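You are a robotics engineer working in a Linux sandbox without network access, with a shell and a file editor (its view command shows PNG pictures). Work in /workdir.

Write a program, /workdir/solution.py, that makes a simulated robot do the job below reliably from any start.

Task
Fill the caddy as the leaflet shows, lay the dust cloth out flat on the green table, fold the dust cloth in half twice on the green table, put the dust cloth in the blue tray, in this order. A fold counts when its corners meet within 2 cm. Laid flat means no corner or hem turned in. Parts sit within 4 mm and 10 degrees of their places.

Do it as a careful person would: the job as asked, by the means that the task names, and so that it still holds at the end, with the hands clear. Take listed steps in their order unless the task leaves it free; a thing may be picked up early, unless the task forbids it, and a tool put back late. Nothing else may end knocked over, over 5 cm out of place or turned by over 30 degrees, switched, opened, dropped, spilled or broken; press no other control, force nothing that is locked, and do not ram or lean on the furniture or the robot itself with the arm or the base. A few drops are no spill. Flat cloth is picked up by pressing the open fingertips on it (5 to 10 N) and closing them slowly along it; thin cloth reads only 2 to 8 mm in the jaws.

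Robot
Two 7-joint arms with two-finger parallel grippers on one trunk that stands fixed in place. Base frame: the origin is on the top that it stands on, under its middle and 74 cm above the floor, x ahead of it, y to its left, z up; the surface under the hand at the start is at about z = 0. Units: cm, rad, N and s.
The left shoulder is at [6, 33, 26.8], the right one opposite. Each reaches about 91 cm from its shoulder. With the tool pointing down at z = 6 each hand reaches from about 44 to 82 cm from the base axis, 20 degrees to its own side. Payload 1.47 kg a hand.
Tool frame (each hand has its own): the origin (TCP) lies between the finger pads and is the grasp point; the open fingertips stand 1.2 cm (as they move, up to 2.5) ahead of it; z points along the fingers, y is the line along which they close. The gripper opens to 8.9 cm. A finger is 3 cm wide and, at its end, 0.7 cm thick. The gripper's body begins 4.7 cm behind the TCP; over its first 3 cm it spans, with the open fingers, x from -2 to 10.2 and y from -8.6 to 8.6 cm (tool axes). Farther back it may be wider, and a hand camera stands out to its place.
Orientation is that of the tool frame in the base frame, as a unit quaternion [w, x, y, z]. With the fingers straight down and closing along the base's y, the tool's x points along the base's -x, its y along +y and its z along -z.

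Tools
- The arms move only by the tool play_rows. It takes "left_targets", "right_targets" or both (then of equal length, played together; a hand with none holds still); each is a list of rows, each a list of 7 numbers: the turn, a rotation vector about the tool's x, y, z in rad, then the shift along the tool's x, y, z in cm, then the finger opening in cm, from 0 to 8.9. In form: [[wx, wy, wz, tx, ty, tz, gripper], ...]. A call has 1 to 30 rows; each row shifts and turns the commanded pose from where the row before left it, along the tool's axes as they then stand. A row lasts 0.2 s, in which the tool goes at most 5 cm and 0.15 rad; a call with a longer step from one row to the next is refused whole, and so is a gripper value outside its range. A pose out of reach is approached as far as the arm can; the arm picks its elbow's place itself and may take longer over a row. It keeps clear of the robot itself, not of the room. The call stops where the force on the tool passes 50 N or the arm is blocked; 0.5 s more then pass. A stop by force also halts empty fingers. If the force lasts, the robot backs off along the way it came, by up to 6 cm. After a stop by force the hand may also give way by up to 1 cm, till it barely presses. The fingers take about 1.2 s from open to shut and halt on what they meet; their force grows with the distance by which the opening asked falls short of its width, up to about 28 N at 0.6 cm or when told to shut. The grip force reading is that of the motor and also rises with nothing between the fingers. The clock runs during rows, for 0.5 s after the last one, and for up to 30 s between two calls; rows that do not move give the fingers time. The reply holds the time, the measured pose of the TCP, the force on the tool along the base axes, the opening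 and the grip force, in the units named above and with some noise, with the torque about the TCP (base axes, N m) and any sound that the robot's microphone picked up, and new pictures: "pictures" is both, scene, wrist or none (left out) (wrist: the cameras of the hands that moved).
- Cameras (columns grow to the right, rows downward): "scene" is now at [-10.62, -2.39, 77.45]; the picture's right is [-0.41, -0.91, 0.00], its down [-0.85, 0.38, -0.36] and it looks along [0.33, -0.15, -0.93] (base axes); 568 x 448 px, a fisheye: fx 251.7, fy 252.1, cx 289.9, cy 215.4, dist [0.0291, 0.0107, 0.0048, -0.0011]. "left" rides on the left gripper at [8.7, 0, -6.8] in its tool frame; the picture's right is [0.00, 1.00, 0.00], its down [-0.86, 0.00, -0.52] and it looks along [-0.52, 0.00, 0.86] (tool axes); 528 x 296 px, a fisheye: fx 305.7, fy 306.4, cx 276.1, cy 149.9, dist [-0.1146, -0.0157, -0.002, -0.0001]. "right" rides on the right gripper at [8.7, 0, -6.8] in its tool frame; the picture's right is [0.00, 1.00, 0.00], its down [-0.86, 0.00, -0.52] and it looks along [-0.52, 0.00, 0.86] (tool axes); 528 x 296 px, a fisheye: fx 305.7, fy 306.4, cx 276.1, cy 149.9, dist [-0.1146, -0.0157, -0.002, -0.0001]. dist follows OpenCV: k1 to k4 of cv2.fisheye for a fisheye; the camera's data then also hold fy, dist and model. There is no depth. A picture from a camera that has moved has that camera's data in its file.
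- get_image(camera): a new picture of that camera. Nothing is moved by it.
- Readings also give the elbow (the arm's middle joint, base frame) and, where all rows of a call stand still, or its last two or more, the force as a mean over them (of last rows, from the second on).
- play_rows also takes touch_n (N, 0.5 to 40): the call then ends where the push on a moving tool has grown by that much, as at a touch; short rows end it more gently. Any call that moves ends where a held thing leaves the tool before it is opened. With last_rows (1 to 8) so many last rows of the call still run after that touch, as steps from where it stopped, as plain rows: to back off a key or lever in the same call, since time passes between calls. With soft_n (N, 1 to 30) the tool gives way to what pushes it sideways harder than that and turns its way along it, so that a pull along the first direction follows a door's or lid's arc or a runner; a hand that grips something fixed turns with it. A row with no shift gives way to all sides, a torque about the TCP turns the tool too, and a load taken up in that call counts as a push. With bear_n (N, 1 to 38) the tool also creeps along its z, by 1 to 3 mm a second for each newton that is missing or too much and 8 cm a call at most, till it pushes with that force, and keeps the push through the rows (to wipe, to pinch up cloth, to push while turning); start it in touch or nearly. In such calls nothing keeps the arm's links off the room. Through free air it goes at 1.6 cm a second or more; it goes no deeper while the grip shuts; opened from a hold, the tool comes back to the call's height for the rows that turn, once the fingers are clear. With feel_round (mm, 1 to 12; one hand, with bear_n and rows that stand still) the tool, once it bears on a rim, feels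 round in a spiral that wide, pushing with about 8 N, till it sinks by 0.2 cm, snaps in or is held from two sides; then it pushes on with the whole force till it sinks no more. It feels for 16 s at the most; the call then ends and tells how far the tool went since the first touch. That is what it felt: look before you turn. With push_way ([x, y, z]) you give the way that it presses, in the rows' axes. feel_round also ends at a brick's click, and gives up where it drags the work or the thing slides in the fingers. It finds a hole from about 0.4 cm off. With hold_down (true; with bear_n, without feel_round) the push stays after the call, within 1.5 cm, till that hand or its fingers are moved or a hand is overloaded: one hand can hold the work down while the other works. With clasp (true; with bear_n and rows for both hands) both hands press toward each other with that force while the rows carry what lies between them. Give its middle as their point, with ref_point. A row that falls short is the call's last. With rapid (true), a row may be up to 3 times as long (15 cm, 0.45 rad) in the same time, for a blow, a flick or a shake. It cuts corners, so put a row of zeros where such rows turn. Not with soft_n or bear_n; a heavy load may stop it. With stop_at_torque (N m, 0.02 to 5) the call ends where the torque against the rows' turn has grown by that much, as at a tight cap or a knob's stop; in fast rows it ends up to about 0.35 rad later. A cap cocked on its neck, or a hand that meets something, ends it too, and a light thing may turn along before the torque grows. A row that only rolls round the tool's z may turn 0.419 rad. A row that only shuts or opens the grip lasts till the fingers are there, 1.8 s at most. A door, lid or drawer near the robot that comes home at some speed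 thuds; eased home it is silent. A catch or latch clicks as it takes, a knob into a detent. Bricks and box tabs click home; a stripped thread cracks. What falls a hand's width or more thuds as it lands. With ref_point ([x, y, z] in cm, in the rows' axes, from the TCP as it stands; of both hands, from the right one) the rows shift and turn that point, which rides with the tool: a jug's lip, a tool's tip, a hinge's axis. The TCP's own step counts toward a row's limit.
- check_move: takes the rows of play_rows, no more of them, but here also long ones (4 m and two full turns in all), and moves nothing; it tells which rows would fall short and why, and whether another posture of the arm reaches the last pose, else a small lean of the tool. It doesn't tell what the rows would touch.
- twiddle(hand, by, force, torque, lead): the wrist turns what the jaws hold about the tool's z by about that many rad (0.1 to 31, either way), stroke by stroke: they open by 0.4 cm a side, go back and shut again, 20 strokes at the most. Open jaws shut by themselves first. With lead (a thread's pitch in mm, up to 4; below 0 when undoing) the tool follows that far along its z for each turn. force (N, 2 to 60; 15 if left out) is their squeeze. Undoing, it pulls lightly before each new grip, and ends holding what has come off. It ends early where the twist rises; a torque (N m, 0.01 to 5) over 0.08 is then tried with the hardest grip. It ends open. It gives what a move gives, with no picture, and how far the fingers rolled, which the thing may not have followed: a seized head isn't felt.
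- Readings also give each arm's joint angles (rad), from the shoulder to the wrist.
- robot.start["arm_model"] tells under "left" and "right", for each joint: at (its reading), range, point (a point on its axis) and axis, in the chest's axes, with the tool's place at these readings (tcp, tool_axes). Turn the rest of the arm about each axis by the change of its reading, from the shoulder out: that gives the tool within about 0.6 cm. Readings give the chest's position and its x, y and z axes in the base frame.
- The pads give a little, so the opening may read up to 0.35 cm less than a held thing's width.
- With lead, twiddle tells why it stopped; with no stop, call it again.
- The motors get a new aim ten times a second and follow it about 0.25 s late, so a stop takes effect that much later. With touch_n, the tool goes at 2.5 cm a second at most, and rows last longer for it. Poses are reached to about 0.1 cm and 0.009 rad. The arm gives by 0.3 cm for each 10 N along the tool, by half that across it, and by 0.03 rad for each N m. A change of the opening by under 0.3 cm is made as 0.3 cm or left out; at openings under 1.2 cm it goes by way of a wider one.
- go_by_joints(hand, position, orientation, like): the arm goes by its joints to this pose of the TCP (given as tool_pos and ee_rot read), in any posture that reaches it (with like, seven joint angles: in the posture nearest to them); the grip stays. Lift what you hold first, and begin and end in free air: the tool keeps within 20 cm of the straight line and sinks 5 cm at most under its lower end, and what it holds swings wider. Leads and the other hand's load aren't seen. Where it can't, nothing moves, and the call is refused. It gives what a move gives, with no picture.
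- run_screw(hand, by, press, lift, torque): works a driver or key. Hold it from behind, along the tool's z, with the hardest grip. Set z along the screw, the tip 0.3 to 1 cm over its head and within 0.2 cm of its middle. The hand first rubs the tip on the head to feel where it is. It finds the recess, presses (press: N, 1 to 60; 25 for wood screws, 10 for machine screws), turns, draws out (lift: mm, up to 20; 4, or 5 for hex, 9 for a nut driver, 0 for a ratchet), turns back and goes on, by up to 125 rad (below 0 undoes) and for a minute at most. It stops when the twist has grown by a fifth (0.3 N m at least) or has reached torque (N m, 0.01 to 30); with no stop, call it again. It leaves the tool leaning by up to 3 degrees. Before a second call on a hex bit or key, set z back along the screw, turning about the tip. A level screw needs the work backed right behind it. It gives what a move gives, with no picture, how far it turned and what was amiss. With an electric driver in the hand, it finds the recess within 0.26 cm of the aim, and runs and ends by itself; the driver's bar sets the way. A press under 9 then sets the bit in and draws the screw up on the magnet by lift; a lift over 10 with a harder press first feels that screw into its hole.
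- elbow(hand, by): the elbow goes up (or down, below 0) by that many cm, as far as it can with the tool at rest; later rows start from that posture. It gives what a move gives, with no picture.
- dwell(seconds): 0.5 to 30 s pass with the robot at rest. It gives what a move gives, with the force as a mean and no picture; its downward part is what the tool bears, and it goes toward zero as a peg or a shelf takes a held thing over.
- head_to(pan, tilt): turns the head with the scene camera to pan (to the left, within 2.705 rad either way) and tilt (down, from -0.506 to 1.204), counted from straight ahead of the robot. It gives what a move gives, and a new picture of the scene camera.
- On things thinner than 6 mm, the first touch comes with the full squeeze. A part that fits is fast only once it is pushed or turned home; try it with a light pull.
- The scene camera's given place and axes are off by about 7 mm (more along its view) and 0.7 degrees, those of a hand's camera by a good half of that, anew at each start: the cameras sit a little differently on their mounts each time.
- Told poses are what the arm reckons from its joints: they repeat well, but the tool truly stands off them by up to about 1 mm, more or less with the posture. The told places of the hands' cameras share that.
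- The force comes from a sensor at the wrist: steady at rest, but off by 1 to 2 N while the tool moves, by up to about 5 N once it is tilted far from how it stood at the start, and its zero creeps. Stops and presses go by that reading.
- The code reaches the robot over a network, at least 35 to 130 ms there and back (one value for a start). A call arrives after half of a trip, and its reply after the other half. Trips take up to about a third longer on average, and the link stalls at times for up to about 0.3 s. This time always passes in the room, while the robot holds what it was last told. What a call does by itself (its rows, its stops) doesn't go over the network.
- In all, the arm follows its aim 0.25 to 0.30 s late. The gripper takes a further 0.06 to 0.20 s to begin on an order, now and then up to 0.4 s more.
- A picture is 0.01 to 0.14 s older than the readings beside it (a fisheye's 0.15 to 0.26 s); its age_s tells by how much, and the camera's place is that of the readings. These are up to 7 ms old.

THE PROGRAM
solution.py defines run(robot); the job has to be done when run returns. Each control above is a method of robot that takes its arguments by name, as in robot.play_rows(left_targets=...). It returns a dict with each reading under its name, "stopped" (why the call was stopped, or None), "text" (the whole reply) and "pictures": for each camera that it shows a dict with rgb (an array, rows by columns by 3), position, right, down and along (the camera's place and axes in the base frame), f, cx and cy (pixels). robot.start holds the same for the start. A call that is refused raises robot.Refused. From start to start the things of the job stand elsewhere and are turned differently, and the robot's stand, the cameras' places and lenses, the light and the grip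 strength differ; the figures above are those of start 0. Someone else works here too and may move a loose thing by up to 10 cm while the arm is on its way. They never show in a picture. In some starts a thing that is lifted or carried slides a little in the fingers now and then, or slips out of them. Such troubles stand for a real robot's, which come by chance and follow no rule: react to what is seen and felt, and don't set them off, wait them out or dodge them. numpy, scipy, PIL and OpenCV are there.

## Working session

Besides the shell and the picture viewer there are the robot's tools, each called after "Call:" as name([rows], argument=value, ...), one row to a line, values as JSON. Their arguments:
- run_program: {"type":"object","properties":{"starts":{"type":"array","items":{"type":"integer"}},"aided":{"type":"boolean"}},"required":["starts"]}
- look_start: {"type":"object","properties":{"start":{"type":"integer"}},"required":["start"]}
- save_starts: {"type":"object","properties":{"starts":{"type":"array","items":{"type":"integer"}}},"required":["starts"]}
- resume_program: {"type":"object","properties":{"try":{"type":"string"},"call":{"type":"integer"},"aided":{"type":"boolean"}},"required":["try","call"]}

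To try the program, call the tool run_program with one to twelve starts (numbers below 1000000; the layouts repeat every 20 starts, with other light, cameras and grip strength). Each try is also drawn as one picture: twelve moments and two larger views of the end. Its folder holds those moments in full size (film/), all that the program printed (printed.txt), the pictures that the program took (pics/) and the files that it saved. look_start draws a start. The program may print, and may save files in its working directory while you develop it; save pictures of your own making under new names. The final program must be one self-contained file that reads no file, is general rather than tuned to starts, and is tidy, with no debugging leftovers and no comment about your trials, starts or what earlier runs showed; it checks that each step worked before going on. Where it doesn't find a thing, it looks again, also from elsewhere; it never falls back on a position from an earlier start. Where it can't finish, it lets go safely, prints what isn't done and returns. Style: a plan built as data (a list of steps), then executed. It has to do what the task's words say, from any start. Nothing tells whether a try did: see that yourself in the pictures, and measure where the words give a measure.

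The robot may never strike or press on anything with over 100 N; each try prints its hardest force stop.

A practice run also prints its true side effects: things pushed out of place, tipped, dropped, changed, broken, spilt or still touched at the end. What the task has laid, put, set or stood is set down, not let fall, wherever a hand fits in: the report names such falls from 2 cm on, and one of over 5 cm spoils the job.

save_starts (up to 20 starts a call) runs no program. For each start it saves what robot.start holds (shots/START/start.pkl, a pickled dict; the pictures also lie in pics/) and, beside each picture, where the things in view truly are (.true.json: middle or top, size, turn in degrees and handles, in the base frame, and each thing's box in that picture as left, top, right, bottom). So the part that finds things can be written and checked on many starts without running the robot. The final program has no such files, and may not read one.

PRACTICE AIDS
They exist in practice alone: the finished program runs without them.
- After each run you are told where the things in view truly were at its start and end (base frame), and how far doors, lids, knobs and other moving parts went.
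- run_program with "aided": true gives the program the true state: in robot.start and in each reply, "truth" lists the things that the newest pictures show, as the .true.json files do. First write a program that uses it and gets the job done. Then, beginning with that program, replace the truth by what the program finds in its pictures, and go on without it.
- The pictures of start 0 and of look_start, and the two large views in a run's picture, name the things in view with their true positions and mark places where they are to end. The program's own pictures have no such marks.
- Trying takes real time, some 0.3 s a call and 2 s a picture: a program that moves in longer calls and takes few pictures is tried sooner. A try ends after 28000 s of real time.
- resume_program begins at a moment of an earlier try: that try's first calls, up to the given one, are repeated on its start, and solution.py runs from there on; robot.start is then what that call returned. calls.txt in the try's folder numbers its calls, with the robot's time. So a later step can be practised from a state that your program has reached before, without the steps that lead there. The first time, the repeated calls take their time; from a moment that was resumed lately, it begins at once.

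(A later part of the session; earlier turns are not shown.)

Call:
run_program(starts=[0,1,3,4,5,6,7,9,14,15,16,19], aided=true)

```text
start 0: the program ran to its end; ended at 27 s after 20 calls; force stops 0; side effects: none; picture: runs/012_start0/film.png
truly, at the start (base frame, cm): touch-up caddy middle [26.6, -72.2, 2.7], turned 82.0 degrees; green paint sample middle [40.1, -74.8, 3.0], turned 171.0 degrees; blue paint sample middle [47.4, -73.0, 3.0], turned 150.0 degrees; yellow paint sample middle [26.9, -48.6, 3.0], turned 2.0 degrees; small tape roll middle [51.1, -54.1, 1.2], turned -79.0 degrees; round sash brush middle [46.0, -63.0, 6.9], turned 90.0 degrees; dust cloth middle [33.0, -25.5, 2.4], its own corners [[36.5, -13.3, 0.4], [27.0, -15.6, 1.7], [22.8, -23.0, 0.1], [36.8, -32.9, 0.1]], 22% lying open; green table top [24.0, -30.0, 0.0], turned 90.0 degrees; blue tray top [26.5, 8.8, 0.4], turned 116.0 degrees; leaflet middle [7.3, -74.4, 13.3], turned 89.0 degrees; blue tray middle [26.5, 8.8, 1.8], turned 116.0 degrees
truly, at the end (base frame, cm): touch-up caddy middle [26.6, -72.2, 2.7], turned 82.0 degrees; green paint sample middle [40.1, -74.8, 3.0], turned 171.0 degrees; blue paint sample middle [47.4, -73.0, 3.0], turned 150.0 degrees; yellow paint sample middle [26.9, -48.6, 3.0], turned 2.0 degrees; small tape roll middle [51.1, -54.1, 1.2], turned -79.0 degrees; round sash brush middle [46.0, -63.0, 6.9], turned 90.0 degrees; dust cloth middle [33.0, -25.5, 2.4], its own corners [[36.5, -13.3, 0.4], [27.0, -15.6, 1.7], [22.8, -23.0, 0.1], [36.8, -32.9, 0.1]], 22% lying open; green table top [24.0, -30.0, 0.0], turned 90.0 degrees; blue tray top [26.5, 8.8, 0.4], turned 116.0 degrees; blue tray middle [26.5, 8.8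, 1.8], turned 116.0 degrees

start 1: the program ran to its end; ended at 31 s after 20 calls; force stops 0; side effects: none; picture: runs/012_start1/film.png
truly, at the start (base frame, cm): touch-up caddy middle [33.1, -88.0, 2.7], turned 171.0 degrees; green paint sample middle [25.6, -62.1, 3.0], turned -79.0 degrees; blue paint sample middle [43.2, -71.7, 3.0], turned -43.0 degrees; yellow paint sample middle [39.5, -44.3, 3.0], turned 11.0 degrees; small tape roll middle [29.7, -75.7, 1.2], turned 169.0 degrees; round sash brush middle [46.0, -63.0, 6.9], turned 90.0 degrees; dust cloth middle [31.5, -35.2, 2.2], its own corners [[32.9, -22.0, 1.4], [24.6, -28.2, 0.1], [23.1, -34.3, 0.1], [38.1, -42.5, 1.0]], 23% lying open; green table top [24.0, -30.0, 0.0], turned 90.0 degrees; blue tray top [26.1, 8.9, 0.4], turned 77.0 degrees; leaflet middle [7.5, -67.5, 13.3], turned 85.0 degrees; blue tray middle [26.1, 8.9, 1.8], turned 77.0 degrees
truly, at the end (base frame, cm): touch-up caddy middle [33.1, -88.0, 2.7], turned 171.0 degrees; green paint sample middle [25.6, -62.1, 3.0], turned -79.0 degrees; blue paint sample middle [43.2, -71.7, 3.0], turned -43.0 degrees; yellow paint sample middle [39.5, -44.3, 3.0], turned 11.0 degrees; small tape roll middle [29.7, -75.7, 1.2], turned 169.0 degrees; round sash brush middle [46.0, -63.0, 6.9], turned 90.0 degrees; dust cloth middle [31.5, -35.2, 2.2], its own corners [[32.9, -22.0, 1.4], [24.6, -28.2, 0.1], [23.1, -34.3, 0.1], [38.1, -42.5, 1.0]], 23% lying open; green table top [24.0, -30.0, 0.0], turned 90.0 degrees; blue tray top [26.1, 8.9, 0.4], turned 77.0 degrees; blue tray middle [26.1, 8.9, 1.8], turned 77.0 degrees; leaflet middle [7.5, -67.5, 13.3], turned 85.0 degrees

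start 3: the program ran to its end; ended at 30 s after 20 calls; force stops 0; side effects: none; picture: runs/012_start3/film.png
truly, at the start (base frame, cm): touch-up caddy middle [24.1, -62.4, 2.7], turned 83.0 degrees; green paint sample middle [42.5, -78.0, 3.0], turned 52.0 degrees; blue paint sample middle [43.0, -42.0, 3.0], turned -106.0 degrees; yellow paint sample middle [36.9, -57.7, 3.0], turned -135.0 degrees; small tape roll middle [47.8, -59.2, 1.2], turned -169.0 degrees; round sash brush middle [46.0, -53.0, 6.9], turned 90.0 degrees; dust cloth middle [29.3, -24.2, 2.4], its own corners [[40.2, -14.4, 0.5], [27.5, -13.0, 0.1], [23.5, -18.0, 0.1], [27.0, -32.5, 0.5]], 22% lying open; green table top [24.0, -20.0, 0.0], turned 90.0 degrees; blue tray top [23.3, 9.7, 0.4], turned 94.0 degrees; leaflet middle [5.2, -69.0, 13.3], turned 90.0 degrees; blue tray middle [23.3, 9.7, 1.8], turned 94.0 degrees
truly, at the end (base frame, cm): touch-up caddy middle [24.1, -62.4, 2.7], turned 83.0 degrees; green paint sample middle [42.5, -78.0, 3.0], turned 52.0 degrees; blue paint sample middle [43.0, -42.0, 3.0], turned -106.0 degrees; yellow paint sample middle [36.9, -57.7, 3.0], turned -135.0 degrees; small tape roll middle [47.8, -59.2, 1.2], turned -169.0 degrees; round sash brush middle [46.0, -53.0, 6.9], turned 90.0 degrees; dust cloth middle [29.3, -24.2, 2.4], its own corners [[40.2, -14.4, 0.5], [27.5, -13.0, 0.1], [23.5, -18.0, 0.1], [27.0, -32.5, 0.5]], 22% lying open; green table top [24.0, -20.0, 0.0], turned 90.0 degrees; blue tray top [23.3, 9.7, 0.4], turned 94.0 degrees; blue tray middle [23.3, 9.7, 1.8], turned 94.0 degrees; leaflet middle [5.2, -69.0, 13.3], turned 90.0 degrees

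start 4: the program ran to its end; ended at 28 s after 20 calls; force stops 0; side effects: none; picture: runs/012_start4/film.png
truly, at the start (base frame, cm): touch-up caddy middle [34.8, -80.1, 2.7], turned 93.0 degrees; green paint sample middle [49.0, -44.6, 3.0], turned 170.0 degrees; blue paint sample middle [53.4, -63.7, 3.0], turned -153.0 degrees; yellow paint sample middle [33.2, -64.0, 3.0], turned 54.0 degrees; small tape roll middle [48.5, -78.6, 1.2], turned 94.0 degrees; round sash brush middle [46.0, -63.0, 6.9], turned 90.0 degrees; dust cloth middle [29.4, -34.5, 2.2], its own corners [[42.1, -25.4, 0.4], [29.1, -21.7, 0.1], [24.7, -26.8, 0.1], [29.5, -45.3, 0.3]], 24% lying open; green table top [24.0, -30.0, 0.0], turned 90.0 degrees; blue tray top [27.1, 10.3, 0.4], turned 77.0 degrees; leaflet middle [13.8, -77.4, 13.3], turned 95.0 degrees; blue tray middle [27.1, 10.3, 1.8], turned 77.0 degrees
truly, at the end (base frame, cm): touch-up caddy middle [34.8, -80.1, 2.7], turned 93.0 degrees; green paint sample middle [49.0, -44.6, 3.0], turned 170.0 degrees; blue paint sample middle [53.4, -63.7, 3.0], turned -153.0 degrees; yellow paint sample middle [33.2, -64.0, 3.0], turned 54.0 degrees; small tape roll middle [48.5, -78.6, 1.2], turned 94.0 degrees; round sash brush middle [46.0, -63.0, 6.9], turned 90.0 degrees; dust cloth middle [29.4, -34.5, 2.2], its own corners [[42.1, -25.4, 0.4], [29.1, -21.7, 0.1], [24.7, -26.8, 0.1], [29.5, -45.3, 0.3]], 24% lying open; green table top [24.0, -30.0, 0.0], turned 90.0 degrees; blue tray top [27.1, 10.3, 0.4], turned 77.0 degrees; blue tray middle [27.1, 10.3, 1.8], turned 77.0 degrees; leaflet middle [13.8, -77.4, 13.3], turned 95.0 degrees

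start 5: the program ran to its end; ended at 30 s after 20 calls; force stops 0; side effects: none; picture: runs/012_start5/film.png
truly, at the start (base frame, cm): touch-up caddy middle [31.4, -50.1, 2.7], turned 111.0 degrees; green paint sample middle [46.1, -45.1, 3.0], turned -11.0 degrees; blue paint sample middle [41.0, -66.9, 3.0], turned 17.0 degrees; yellow paint sample middle [49.2, -62.8, 3.0], turned 113.0 degrees; small tape roll middle [27.9, -74.7, 1.2], turned -68.0 degrees; round sash brush middle [46.0, -53.0, 6.9], turned 90.0 degrees; dust cloth middle [30.7, -23.2, 1.9], its own corners [[40.0, -11.8, 0.5], [27.7, -12.0, 0.1], [23.4, -21.3, 2.8], [28.5, -30.3, 0.2]], 31% lying open; green table top [24.0, -20.0, 0.0], turned 90.0 degrees; blue tray top [32.2, 22.9, 0.4], turned 76.0 degrees; leaflet middle [8.6, -62.7, 13.3], turned 94.0 degrees; blue tray middle [32.2, 22.9, 1.8], turned 76.0 degrees
truly, at the end (base frame, cm): touch-up caddy middle [31.4, -50.1, 2.7], turned 111.0 degrees; green paint sample middle [46.1, -45.1, 3.0], turned -11.0 degrees; blue paint sample middle [41.0, -66.9, 3.0], turned 17.0 degrees; yellow paint sample middle [49.2, -62.8, 3.0], turned 113.0 degrees; small tape roll middle [27.9, -74.7, 1.2], turned -68.0 degrees; round sash brush middle [46.0, -53.0, 6.9], turned 90.0 degrees; dust cloth middle [30.7, -23.2, 1.9], its own corners [[40.0, -11.8, 0.5], [27.7, -12.0, 0.1], [23.4, -21.3, 2.8], [28.5, -30.3, 0.2]], 31% lying open; green table top [24.0, -20.0, 0.0], turned 90.0 degrees; blue tray top [32.2, 22.9, 0.4], turned 76.0 degrees; leaflet middle [8.6, -62.7, 13.3], turned 94.0 degrees; blue tray middle [32.2, 22.9, 1.8], turned 76.0 degrees

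start 6: the program ran to its end; ended at 29 s after 20 calls; force stops 0; side effects: none; picture: runs/012_start6/film.png
truly, at the start (base frame, cm): touch-up caddy middle [21.1, -56.6, 2.7], turned 92.0 degrees; green paint sample middle [29.3, -76.5, 3.0], turned -38.0 degrees; blue paint sample middle [34.4, -64.3, 3.0], turned -23.0 degrees; yellow paint sample middle [38.5, -75.0, 3.0], turned 95.0 degrees; small tape roll middle [34.3, -44.5, 1.2], turned -70.0 degrees; round sash brush middle [41.0, -58.0, 6.9], turned 90.0 degrees; dust cloth middle [29.9, -31.1, 2.2], its own corners [[35.0, -19.1, 0.1], [25.2, -20.7, 0.1], [21.4, -27.0, 0.1], [31.0, -39.5, 0.1]], 24% lying open; green table top [19.0, -25.0, 0.0], turned 90.0 degrees; blue tray top [26.4, 14.3, 0.4], turned 95.0 degrees; leaflet middle [1.3, -72.0, 13.3], turned 93.0 degrees; blue tray middle [26.4, 14.3, 1.8], turned 95.0 degrees
truly, at the end (base frame, cm): touch-up caddy middle [21.1, -56.6, 2.7], turned 92.0 degrees; green paint sample middle [29.3, -76.5, 3.0], turned -38.0 degrees; blue paint sample middle [34.4, -64.3, 3.0], turned -23.0 degrees; yellow paint sample middle [38.5, -75.0, 3.0], turned 95.0 degrees; small tape roll middle [34.3, -44.5, 1.2], turned -70.0 degrees; round sash brush middle [41.0, -58.0, 6.9], turned 90.0 degrees; dust cloth middle [29.9, -31.1, 2.2], its own corners [[35.0, -19.1, 0.1], [25.2, -20.7, 0.1], [21.4, -27.0, 0.1], [31.0, -39.5, 0.1]], 24% lying open; green table top [19.0, -25.0, 0.0], turned 90.0 degrees; blue tray top [26.4, 14.3, 0.4], turned 95.0 degrees; blue tray middle [26.4, 14.3, 1.8], turned 95.0 degrees

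start 7: the program ran to its end; ended at 31 s after 20 calls; force stops 0; side effects: none; picture: runs/012_start7/film.png
truly, at the start (base frame, cm): touch-up caddy middle [23.6, -55.1, 2.7], turned -85.0 degrees; green paint sample middle [45.5, -75.7, 3.0], turned -117.0 degrees; blue paint sample middle [49.7, -67.2, 3.0], turned -161.0 degrees; yellow paint sample middle [21.6, -72.1, 3.0], turned -140.0 degrees; small tape roll middle [37.4, -50.9, 1.2], turned -93.0 degrees; round sash brush middle [46.0, -53.0, 6.9], turned 90.0 degrees; dust cloth middle [31.4, -26.9, 1.9], its own corners [[36.5, -14.3, 0.4], [27.3, -16.1, 2.0], [23.9, -26.4, 2.2], [31.9, -34.7, 0.1]], 28% lying open; green table top [24.0, -20.0, 0.0], turned 90.0 degrees; blue tray top [28.4, 8.6, 0.4], turned 87.0 degrees; leaflet middle [5.1, -69.0, 13.3], turned 90.0 degrees; blue tray middle [28.4, 8.6, 1.8], turned 87.0 degrees
truly, at the end (base frame, cm): touch-up caddy middle [23.6, -55.1, 2.7], turned -85.0 degrees; green paint sample middle [45.5, -75.7, 3.0], turned -117.0 degrees; blue paint sample middle [49.7, -67.2, 3.0], turned -161.0 degrees; yellow paint sample middle [21.6, -72.1, 3.0], turned -140.0 degrees; small tape roll middle [37.4, -50.9, 1.2], turned -93.0 degrees; round sash brush middle [46.0, -53.0, 6.9], turned 90.0 degrees; dust cloth middle [31.4, -26.9, 1.9], its own corners [[36.5, -14.3, 0.4], [27.3, -16.1, 2.0], [23.9, -26.4, 2.2], [31.9, -34.7, 0.1]], 28% lying open; green table top [24.0, -20.0, 0.0], turned 90.0 degrees; blue tray top [28.4, 8.6, 0.4], turned 87.0 degrees; blue tray middle [28.4, 8.6, 1.8], turned 87.0 degrees; leaflet middle [5.1, -69.0, 13.3], turned 90.0 degrees

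start 9: the program ran to its end; ended at 28 s after 20 calls; force stops 0; side effects: none; picture: runs/012_start9/film.png
truly, at the start (base frame, cm): touch-up caddy middle [24.0, -63.8, 2.7], turned 96.0 degrees; green paint sample middle [42.6, -38.0, 3.0], turned 178.0 degrees; blue paint sample middle [48.7, -63.2, 3.0], turned 91.0 degrees; yellow paint sample middle [50.3, -42.5, 3.0], turned 164.0 degrees; small tape roll middle [41.6, -66.5, 1.2], turned 4.0 degrees; round sash brush middle [46.0, -53.0, 6.9], turned 90.0 degrees; dust cloth middle [31.2, -20.7, 2.1], its own corners [[34.4, -8.9, 1.5], [25.4, -12.1, 0.1], [24.5, -16.8, 0.1], [34.1, -30.1, 1.3]], 23% lying open; green table top [24.0, -20.0, 0.0], turned 90.0 degrees; blue tray top [25.1, 10.3, 0.4], turned 105.0 degrees; blue tray middle [25.1, 10.3, 1.8], turned 105.0 degrees; leaflet middle [5.4, -69.1, 13.3], turned 91.0 degrees
truly, at the end (base frame, cm): touch-up caddy middle [24.0, -63.8, 2.7], turned 96.0 degrees; green paint sample middle [42.6, -38.0, 3.0], turned 178.0 degrees; blue paint sample middle [48.7, -63.2, 3.0], turned 91.0 degrees; yellow paint sample middle [50.3, -42.5, 3.0], turned 164.0 degrees; small tape roll middle [41.6, -66.5, 1.2], turned 4.0 degrees; round sash brush middle [46.0, -53.0, 6.9], turned 90.0 degrees; dust cloth middle [31.2, -20.7, 2.1], its own corners [[34.4, -8.9, 1.5], [25.4, -12.1, 0.1], [24.5, -16.8, 0.1], [34.1, -30.1, 1.3]], 23% lying open; green table top [24.0, -20.0, 0.0], turned 90.0 degrees; blue tray top [25.1, 10.3, 0.4], turned 105.0 degrees; blue tray middle [25.1, 10.3, 1.8], turned 105.0 degrees; leaflet middle [5.4, -69.1, 13.3], turned 91.0 degrees

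start 14: the program ran to its end; ended at 29 s after 20 calls; force stops 0; side effects: none; picture: runs/012_start14/film.png
truly, at the start (base frame, cm): touch-up caddy middle [23.9, -53.0, 2.7], turned 85.0 degrees; green paint sample middle [35.8, -35.4, 3.0], turned -48.0 degrees; blue paint sample middle [42.7, -46.2, 3.0], turned -22.0 degrees; yellow paint sample middle [39.7, -61.4, 3.0], turned 8.0 degrees; small tape roll middle [35.3, -71.9, 1.2], turned -136.0 degrees; round sash brush middle [46.0, -53.0, 6.9], turned 90.0 degrees; dust cloth middle [29.0, -20.8, 2.3], its own corners [[30.8, -8.4, 0.8], [21.1, -13.1, 0.1], [18.3, -16.9, 0.1], [33.3, -28.4, 0.2]], 24% lying open; green table top [24.0, -20.0, 0.0], turned 90.0 degrees; blue tray top [31.5, 11.7, 0.4], turned 117.0 degrees; leaflet middle [5.2, -69.0, 13.3], turned 90.0 degrees; blue tray middle [31.5, 11.7, 1.8], turned 117.0 degrees
truly, at the end (base frame, cm): touch-up caddy middle [23.9, -53.0, 2.7], turned 85.0 degrees; green paint sample middle [35.8, -35.4, 3.0], turned -48.0 degrees; blue paint sample middle [42.7, -46.2, 3.0], turned -22.0 degrees; yellow paint sample middle [39.7, -61.4, 3.0], turned 8.0 degrees; small tape roll middle [35.3, -71.9, 1.2], turned -136.0 degrees; round sash brush middle [46.0, -53.0, 6.9], turned 90.0 degrees; dust cloth middle [29.0, -20.8, 2.3], its own corners [[30.8, -8.4, 0.8], [21.1, -13.1, 0.1], [18.3, -16.9, 0.1], [33.3, -28.4, 0.2]], 24% lying open; green table top [24.0, -20.0, 0.0], turned 90.0 degrees; blue tray top [31.5, 11.7, 0.4], turned 117.0 degrees; blue tray middle [31.5, 11.7, 1.8], turned 117.0 degrees; leaflet middle [5.2, -69.0, 13.3], turned 90.0 degrees

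start 15: the program ran to its end; ended at 29 s after 20 calls; force stops 0; side effects: none; picture: runs/012_start15/film.png
truly, at the start (base frame, cm): touch-up caddy middle [27.5, -84.5, 2.7], turned 175.0 degrees; green paint sample middle [40.2, -69.9, 3.0], turned 32.0 degrees; blue paint sample middle [46.4, -84.5, 3.0], turned -76.0 degrees; yellow paint sample middle [17.3, -51.1, 3.0], turned -22.0 degrees; small tape roll middle [50.9, -76.1, 1.2], turned 91.0 degrees; round sash brush middle [46.0, -63.0, 6.9], turned 90.0 degrees; dust cloth middle [31.3, -26.0, 2.1], its own corners [[36.7, -13.1, 0.2], [24.6, -16.3, 0.1], [19.6, -20.6, 0.1], [31.7, -33.1, 0.1]], 25% lying open; green table top [24.0, -30.0, 0.0], turned 90.0 degrees; blue tray top [25.1, 4.7, 0.4], turned 101.0 degrees; leaflet middle [5.1, -79.0, 13.3], turned 90.0 degrees; blue tray middle [25.1, 4.7, 1.8], turned 101.0 degrees
truly, at the end (base frame, cm): touch-up caddy middle [27.5, -84.5, 2.7], turned 175.0 degrees; green paint sample middle [40.2, -69.9, 3.0], turned 32.0 degrees; blue paint sample middle [46.4, -84.5, 3.0], turned -76.0 degrees; yellow paint sample middle [17.3, -51.1, 3.0], turned -22.0 degrees; small tape roll middle [50.9, -76.1, 1.2], turned 91.0 degrees; round sash brush middle [46.0, -63.0, 6.9], turned 90.0 degrees; dust cloth middle [31.3, -26.0, 2.1], its own corners [[36.7, -13.1, 0.2], [24.6, -16.3, 0.1], [19.6, -20.6, 0.1], [31.7, -33.1, 0.1]], 25% lying open; green table top [24.0, -30.0, 0.0], turned 90.0 degrees; blue tray top [25.1, 4.7, 0.4], turned 101.0 degrees; blue tray middle [25.1, 4.7, 1.8], turned 101.0 degrees

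start 16: the program ran to its end; ended at 30 s after 60 calls; force stops 0; side effects: none; picture: runs/012_start16/film.png
truly, at the start (base frame, cm): touch-up caddy middle [40.8, -41.4, 2.7], turned 172.0 degrees; green paint sample middle [35.4, -60.4, 3.0], turned -166.0 degrees; blue paint sample middle [17.2, -43.3, 3.0], turned -70.0 degrees; yellow paint sample middle [40.8, -71.7, 3.0], turned 167.0 degrees; small tape roll middle [22.9, -62.9, 1.2], turned 73.0 degrees; round sash brush middle [46.0, -53.0, 6.9], turned 90.0 degrees; dust cloth middle [27.6, -17.3, 2.3], its own corners [[34.5, -6.6, 0.2], [23.1, -8.9, 0.1], [20.9, -11.8, 0.1], [25.7, -27.4, 0.2]], 22% lying open; green table top [24.0, -20.0, 0.0], turned 90.0 degrees; blue tray top [25.4, 12.3, 0.4], turned 79.0 degrees; leaflet middle [5.2, -69.0, 13.3], turned 90.0 degrees; blue tray middle [25.4, 12.3, 1.8], turned 79.0 degrees
truly, at the end (base frame, cm): touch-up caddy middle [40.8, -41.4, 2.7], turned 172.0 degrees; green paint sample middle [35.4, -60.4, 3.0], turned -166.0 degrees; blue paint sample middle [17.2, -43.3, 3.0], turned -70.0 degrees; yellow paint sample middle [40.8, -71.7, 3.0], turned 167.0 degrees; small tape roll middle [22.9, -62.9, 1.2], turned 73.0 degrees; round sash brush middle [46.0, -53.0, 6.9], turned 90.0 degrees; dust cloth middle [27.6, -17.3, 2.3], its own corners [[34.5, -6.6, 0.2], [23.1, -8.9, 0.1], [20.9, -11.8, 0.1], [25.7, -27.4, 0.2]], 22% lying open; green table top [24.0, -20.0, 0.0], turned 90.0 degrees; blue tray top [25.4, 12.3, 0.4], turned 79.0 degrees; blue tray middle [25.4, 12.3, 1.8], turned 79.0 degrees; leaflet middle [5.2, -69.0, 13.3], turned 90.0 degrees

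start 19: the program ran to its end; ended at 28 s after 20 calls; force stops 0; side effects: none; picture: runs/012_start19/film.png
truly, at the start (base frame, cm): touch-up caddy middle [30.2, -71.5, 2.7], turned 61.0 degrees; green paint sample middle [45.8, -81.4, 3.0], turned -73.0 degrees; blue paint sample middle [46.1, -72.2, 3.0], turned -110.0 degrees; yellow paint sample middle [37.7, -43.6, 3.0], turned -78.0 degrees; small tape roll middle [46.4, -51.1, 1.2], turned -110.0 degrees; round sash brush middle [46.0, -63.0, 6.9], turned 90.0 degrees; dust cloth middle [31.1, -31.8, 1.8], its own corners [[32.8, -18.9, 1.6], [24.2, -24.7, 0.1], [24.5, -30.1, 0.4], [38.0, -41.4, 0.5]], 25% lying open; green table top [24.0, -30.0, 0.0], turned 90.0 degrees; blue tray top [31.6, 11.9, 0.4], turned 72.0 degrees; leaflet middle [6.9, -72.1, 13.3], turned 90.0 degrees; blue tray middle [31.6, 11.9, 1.8], turned 72.0 degrees
truly, at the end (base frame, cm): touch-up caddy middle [30.2, -71.5, 2.7], turned 61.0 degrees; green paint sample middle [45.8, -81.4, 3.0], turned -73.0 degrees; blue paint sample middle [46.1, -72.2, 3.0], turned -110.0 degrees; yellow paint sample middle [37.7, -43.6, 3.0], turned -78.0 degrees; small tape roll middle [46.4, -51.1, 1.2], turned -110.0 degrees; round sash brush middle [46.0, -63.0, 6.9], turned 90.0 degrees; dust cloth middle [31.1, -31.8, 1.8], its own corners [[32.8, -18.9, 1.6], [24.2, -24.7, 0.1], [24.5, -30.1, 0.4], [38.0, -41.4, 0.5]], 25% lying open; green table top [24.0, -30.0, 0.0], turned 90.0 degrees; blue tray top [31.6, 11.9, 0.4], turned 72.0 degrees; blue tray middle [31.6, 11.9, 1.8], turned 72.0 degrees; leaflet middle [6.9, -72.1, 13.3], turned 90.0 degrees
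```

```bash
cd /workdir; ls -d runs/012*; stat -c '%y' runs/012*/solution.py; grep CHECK runs/012_start16/log.txt | cut -c1-230; grep -h "reach" runs/012*/log.txt | grep -v CHECK | cut -c1-250
```

```text
runs/012_start0
runs/012_start1
runs/012_start14
runs/012_start15
runs/012_start16
runs/012_start19
runs/012_start3
runs/012_start4
runs/012_start5
runs/012_start6
runs/012_start7
runs/012_start9
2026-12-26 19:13:46.864092296 +0000
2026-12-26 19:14:17.002961953 +0000
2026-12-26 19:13:45.526944449 +0000
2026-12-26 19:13:45.930607218 +0000
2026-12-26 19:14:17.056202281 +0000
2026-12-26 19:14:16.780330344 +0000
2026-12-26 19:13:46.255170320 +0000
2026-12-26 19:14:16.824580655 +0000
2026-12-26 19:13:47.286224488 +0000
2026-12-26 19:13:47.051334170 +0000
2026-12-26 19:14:17.464719613 +0000
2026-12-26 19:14:13.504145530 +0000
CHECK (17.2, -43.3) 0 0 right hand would fall short: row 8 (row 8: joint 2, 4 at its end (1 is at the shoulder); short by 1.2 cm and 0.0 rad; another posture of the arm reaches the last pose) ['stopped', 'text', 'right hand would 
CHECK (17.2, -43.3) -10 0 every row is in reach ['stopped', 'text', 'every row is in reach', 'truth', 'pictures']
CHECK (17.2, -43.3) -20 0 every row is in reach ['stopped', 'text', 'every row is in reach', 'truth', 'pictures']
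CHECK (17.2, -43.3) -30 0 every row is in reach ['stopped', 'text', 'every row is in reach', 'truth', 'pictures']
CHECK (17.2, -43.3) -45 0 every row is in reach ['stopped', 'text', 'every row is in reach', 'truth', 'pictures']
CHECK (17.2, -43.3) -20 -150 every row is in reach ['stopped', 'text', 'every row is in reach', 'truth', 'pictures']
CHECK (17.2, -43.3) -30 -150 every row is in reach ['stopped', 'text', 'every row is in reach', 'truth', 'pictures']
CHECK (17.2, -43.3) -45 -150 every row is in reach ['stopped', 'text', 'every row is in reach', 'truth', 'pictures']
CHECK (20.9, -47.5) 0 0 every row is in reach ['stopped', 'text', 'every row is in reach', 'truth', 'pictures']
CHECK (20.9, -47.5) -10 0 every row is in reach ['stopped', 'text', 'every row is in reach', 'truth', 'pictures']
CHECK (20.9, -47.5) -20 0 every row is in reach ['stopped', 'text', 'every row is in reach', 'truth', 'pictures']
CHECK (20.9, -47.5) -30 0 every row is in reach ['stopped', 'text', 'every row is in reach', 'truth', 'pictures']
CHECK (20.9, -47.5) -45 0 every row is in reach ['stopped', 'text', 'every row is in reach', 'truth', 'pictures']
CHECK (20.9, -47.5) -20 -150 every row is in reach ['stopped', 'text', 'every row is in reach', 'truth', 'pictures']
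CHECK (20.9, -47.5) -30 -150 every row is in reach ['stopped', 'text', 'every row is in reach', 'truth', 'pictures']
CHECK (20.9, -47.5) -45 -150 every row is in reach ['stopped', 'text', 'every row is in reach', 'truth', 'pictures']
CHECK (22, -22) 0 0 every row is in reach ['stopped', 'text', 'every row is in reach', 'truth', 'pictures']
CHECK (22, -22) -10 0 every row is in reach ['stopped', 'text', 'every row is in reach', 'truth', 'pictures']
CHECK (22, -22) -20 0 every row is in reach ['stopped', 'text', 'every row is in reach', 'truth', 'pictures']
CHECK (22, -22) -30 0 every row is in reach ['stopped', 'text', 'every row is in reach', 'truth', 'pictures']
CHECK (22, -22) -45 0 every row is in reach ['stopped', 'text', 'every row is in reach', 'truth', 'pictures']
CHECK (22, -22) -20 -150 every row is in reach ['stopped', 'text', 'every row is in reach', 'truth', 'pictures']
CHECK (22, -22) -30 -150 every row is in reach ['stopped', 'text', 'every row is in reach', 'truth', 'pictures']
CHECK (22, -22) -45 -150 every row is in reach ['stopped', 'text', 'every row is in reach', 'truth', 'pictures']
CHECK (25, -22) 0 0 every row is in reach ['stopped', 'text', 'every row is in reach', 'truth', 'pictures']
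CHECK (25, -22) -10 0 every row is in reach ['stopped', 'text', 'every row is in reach', 'truth', 'pictures']
CHECK (25, -22) -20 0 every row is in reach ['stopped', 'text', 'every row is in reach', 'truth', 'pictures']
CHECK (25, -22) -30 0 every row is in reach ['stopped', 'text', 'every row is in reach', 'truth', 'pictures']
CHECK (25, -22) -45 0 every row is in reach ['stopped', 'text', 'every row is in reach', 'truth', 'pictures']
CHECK (25, -22) -20 -150 every row is in reach ['stopped', 'text', 'every row is in reach', 'truth', 'pictures']
CHECK (25, -22) -30 -150 every row is in reach ['stopped', 'text', 'every row is in reach', 'truth', 'pictures']
CHECK (25, -22) -45 -150 every row is in reach ['stopped', 'text', 'every row is in reach', 'truth', 'pictures']
CHECK (19, -22) 0 0 right hand would fall short: row 8 (row 8: the arm would meet the robot's body; short by 2.8 cm and 0.0 rad; another posture of the arm reaches the last pose) ['stopped', 'text', 'right hand would fall short', 
CHECK (19, -22) -10 0 every row is in reach ['stopped', 'text', 'every row is in reach', 'truth', 'pictures']
CHECK (19, -22) -20 0 every row is in reach ['stopped', 'text', 'every row is in reach', 'truth', 'pictures']
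CHECK (19, -22) -30 0 every row is in reach ['stopped', 'text', 'every row is in reach', 'truth', 'pictures']
CHECK (19, -22) -45 0 every row is in reach ['stopped', 'text', 'every row is in reach', 'truth', 'pictures']
CHECK (19, -22) -20 -150 every row is in reach ['stopped', 'text', 'every row is in reach', 'truth', 'pictures']
CHECK (19, -22) -30 -150 every row is in reach ['stopped', 'text', 'every row is in reach', 'truth', 'pictures']
CHECK (19, -22) -45 -150 every row is in reach ['stopped', 'text', 'every row is in reach', 'truth', 'pictures']
```

```bash
cd /workdir && ls dev my runs | head -100 && cat dev/base2.py && cat dev/view0.py
```

```text
dev:
base0.py
base1.py
base2.py
kin.py
mont.py
t1.py
view0.py

my:
a.png
b.png
right0.png
right1.png
scene0.png
scene1.png

runs:
002_start1
003_start0
004_start0
005_start0
006_start0
007_start0
008_start0
009_start0
010_start0
011_start0
011_start17
011_start2
012_start0
012_start1
012_start14
012_start15
012_start16
012_start19
012_start3
012_start4
012_start5
012_start6
012_start7
012_start9
import math, time, pickle
import numpy as np, cv2
from scipy.spatial.transform import Rotation as Rot
np.set_printoptions(precision=2, suppress=True, linewidth=160)
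HANDS = ('left', 'right')
SHOULDER = {'left': np.array([6., 33.]), 'right': np.array([6., -33.])}
DOWN = np.diag([-1.0, 1.0, -1.0])
def rotv(v): return cv2.Rodrigues(np.asarray(v, float))[0]
def logR(R): return Rot.from_matrix(R).as_rotvec()
def unit(a): return np.array([math.cos(math.radians(a)), math.sin(math.radians(a))])
def heading(v): return math.degrees(math.atan2(v[1], v[0]))
def near(a, ref, period=360): return ref + (a - ref + period / 2) % period - period / 2
def azimuth(h, xy): return heading(np.asarray(xy[:2]) - SHOULDER[h])
def P(xy, z, yaw, lean=(0, 0)): return np.array([xy[0], xy[1], z, yaw, lean[0], lean[1]], float)
def axes(p): return rotv(np.radians([p[5], -p[4], 0])) @ rotv([0, 0, math.radians(p[3])]) @ DOWN
def easy(h, xy, z, pitch=0, turn=0):
    a = azimuth(h, xy); return P(xy, z, a + 180 + turn, unit(a) * pitch)

class Bot:
    def __init__(s, robot):
        s.r = robot; s.last = robot.start
        s.grip = {h: (0 if robot.start[h + '_finger_force'] > 15 else min(8.9, robot.start[h + '_grip_width'] + .02)) for h in HANDS}
    def pose(s, h):
        q = s.last[h + '_ee_rot']; R = Rot.from_quat([q[1], q[2], q[3], q[0]]).as_matrix(); p = s.last[h + '_tool_pos']
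        z = R[:, 2]; lean = z[:2] / (np.linalg.norm(z[:2]) + 1e-12) * math.degrees(math.acos(np.clip(-z[2], -1, 1)))
        x = rotv(np.radians([lean[1], -lean[0], 0])).T @ R[:, 0]
        j7 = s.last[h + '_joint angles'][6] * (1 if h == 'right' else -1)
        return P(p, p[2], near(heading(-x), azimuth(h, p) + 180 - math.degrees(j7)), lean)
    def width(s, h): return s.last[h + '_grip_width']
    def go(s, *ways, step=4.5, turn=0.14, hold=0, grip=None, quiet=False, **kw):
        hands = sorted({h for w in ways for h in w} | set(grip or {})); rows = {h: [] for h in hands}
        s.grip.update(grip or {})
        cur = {h: s.pose(h) for h in hands}
        for goals in ways:
            n = 1
            for h in goals:
                d = goals[h] - cur[h]
                n = max(n, math.ceil(np.linalg.norm(d[:3]) / step), math.ceil(math.radians(np.linalg.norm(d[3:])) / turn))
            while True:
                new = {}
                for h in hands:
                    ps = np.linspace(cur[h], goals.get(h, cur[h]), n + 1); Rs = [axes(p) for p in ps]
                    new[h] = [[*map(float, logR(Rs[i].T @ Rs[i + 1])), *map(float, Rs[i].T @ (ps[i + 1, :3] - ps[i, :3])), float(s.grip[h])] for i in range(n)]
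                if max(np.linalg.norm(r[:3]) for h in hands for r in new[h]) < .149: break
                n += 1
            for h in hands: rows[h] += new[h]; cur[h] = goals.get(h, cur[h])
        for h in hands: rows[h] += [[0, 0, 0, 0, 0, 0, float(s.grip[h])]] * hold
        for i in range(0, len(rows[hands[0]]), 30):
            t0 = time.time()
            s.last = s.r.play_rows(**{h + '_targets': r[i:i + 30] for h, r in rows.items()}, **kw)
            odd = [l for l in s.last['text'].split('\n') if 'reach' in l or 'sound' in l or 'short' in l]
            if not quiet or odd or s.last['stopped']:
                print('go', *[f"{h[0]} {s.pose(h).round(1)} F{s.last[h+'_ft_force']} w{s.width(h)} ez{s.last[h+'_elbow'][2]:.0f}" for h in hands], 't', s.last['t'], (s.last['stopped'] or '')[:70], *odd)
            if s.last['stopped'] or any('reach' in l for l in odd): return False
        return True
    def rel(s, h, dx=0, dy=0, dz=0): return s.pose(h) + [dx, dy, dz, 0, 0, 0]
    def fingers(s, **grip): s.go({}, grip=grip, quiet=True)
    def pinch(s, hands, bear=7, n=8, shift=None):
        t1 = s.last['t']; rows = {}
        for h in hands:
            w0 = s.grip[h]; sh = (shift or {}).get(h, 0)
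            rows[h + '_targets'] = [[0]*6 + [w0]] * 5 + [[0, 0, 0, 0.012 * (-1) ** i, sh / n, 0, float(g)] for i, g in enumerate(np.linspace(w0, 0, n + 1)[1:])] + [[0]*7]
            s.grip[h] = 0
        s.last = s.r.play_rows(**rows, bear_n=bear)
        print('pinch', *[f"{h[0]} {s.pose(h).round(1)} F{s.last[h+'_ft_force']} w{s.width(h)}" for h in hands], 'dt %.1f' % (s.last['t'] - t1), s.last['stopped'])
    def pic(s, c):
        r = s.r.get_image(camera=c); s.truth = r.get('truth', [])
        return r['pictures'][c]
    def cloth(s, c='scene'):
        s.pic(c)
        for t in s.truth:
            if t['name'] == 'dust cloth':
                print('CLOTH', t['own_corners'], 'open', t['lies_open'], 'top', t['top_z'], {k: v for k, v in t.items() if k not in ('name','own_corners','lies_open','top_z','corners','centre','box')}); return np.array(t['own_corners'])
    def thing(s, name):
        return [t for t in s.truth if t['name'] == name and 'centre' in t][0]
def close_yaw(h, xy, direction, prefer=0):
    """yaw at which the fingers close along direction"""
    return near(direction + 90, azimuth(h, xy) + 180 + prefer, 180)
class View:
    def __init__(s, pic, mount=None):
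        s.rgb = pic['rgb']; s.f = np.array([pic['f'], pic['fy']]); s.c = np.array([pic['cx'], pic['cy']]); s.k = np.array(pic['dist'])
        s.told = np.array(pic['position'], float), np.array([pic['right'], pic['down'], pic['along']], float).T
        s.remount(np.zeros(6) if mount is None else mount)
    def remount(s, m):
        s.o = s.told[0] + s.told[1] @ m[:3]; s.R = s.told[1] @ rotv(m[3:])
    def project(s, pts):
        q = (np.asarray(pts, float) - s.o) @ s.R
        r = np.hypot(q[..., 0], q[..., 1]) + 1e-9; t = np.arctan2(r, q[..., 2]); t2 = t * t
        d = t * (1 + t2 * (s.k[0] + t2 * (s.k[1] + t2 * (s.k[2] + t2 * s.k[3]))))
        uv = q[..., :2] * (d / r)[..., None] * s.f + s.c
        uv[t > 1.1] = -99
        return uv
    def ortho(s, box, z=0., res=.2):
        xs = np.arange(box[1], box[0], -res); ys = np.arange(box[3], box[2], -res)
        X, Y = np.meshgrid(xs, ys, indexing='ij')
        uv = s.project(np.dstack([X, Y, np.full_like(X, z)])).astype(np.float32)
        return cv2.remap(s.rgb, uv, None, cv2.INTER_LINEAR), X, Y
def load_view(png):
    import json
    d = json.load(open(png[:-4] + '.json')); d['rgb'] = cv2.imread(png)[..., ::-1].copy(); return View(d)
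```

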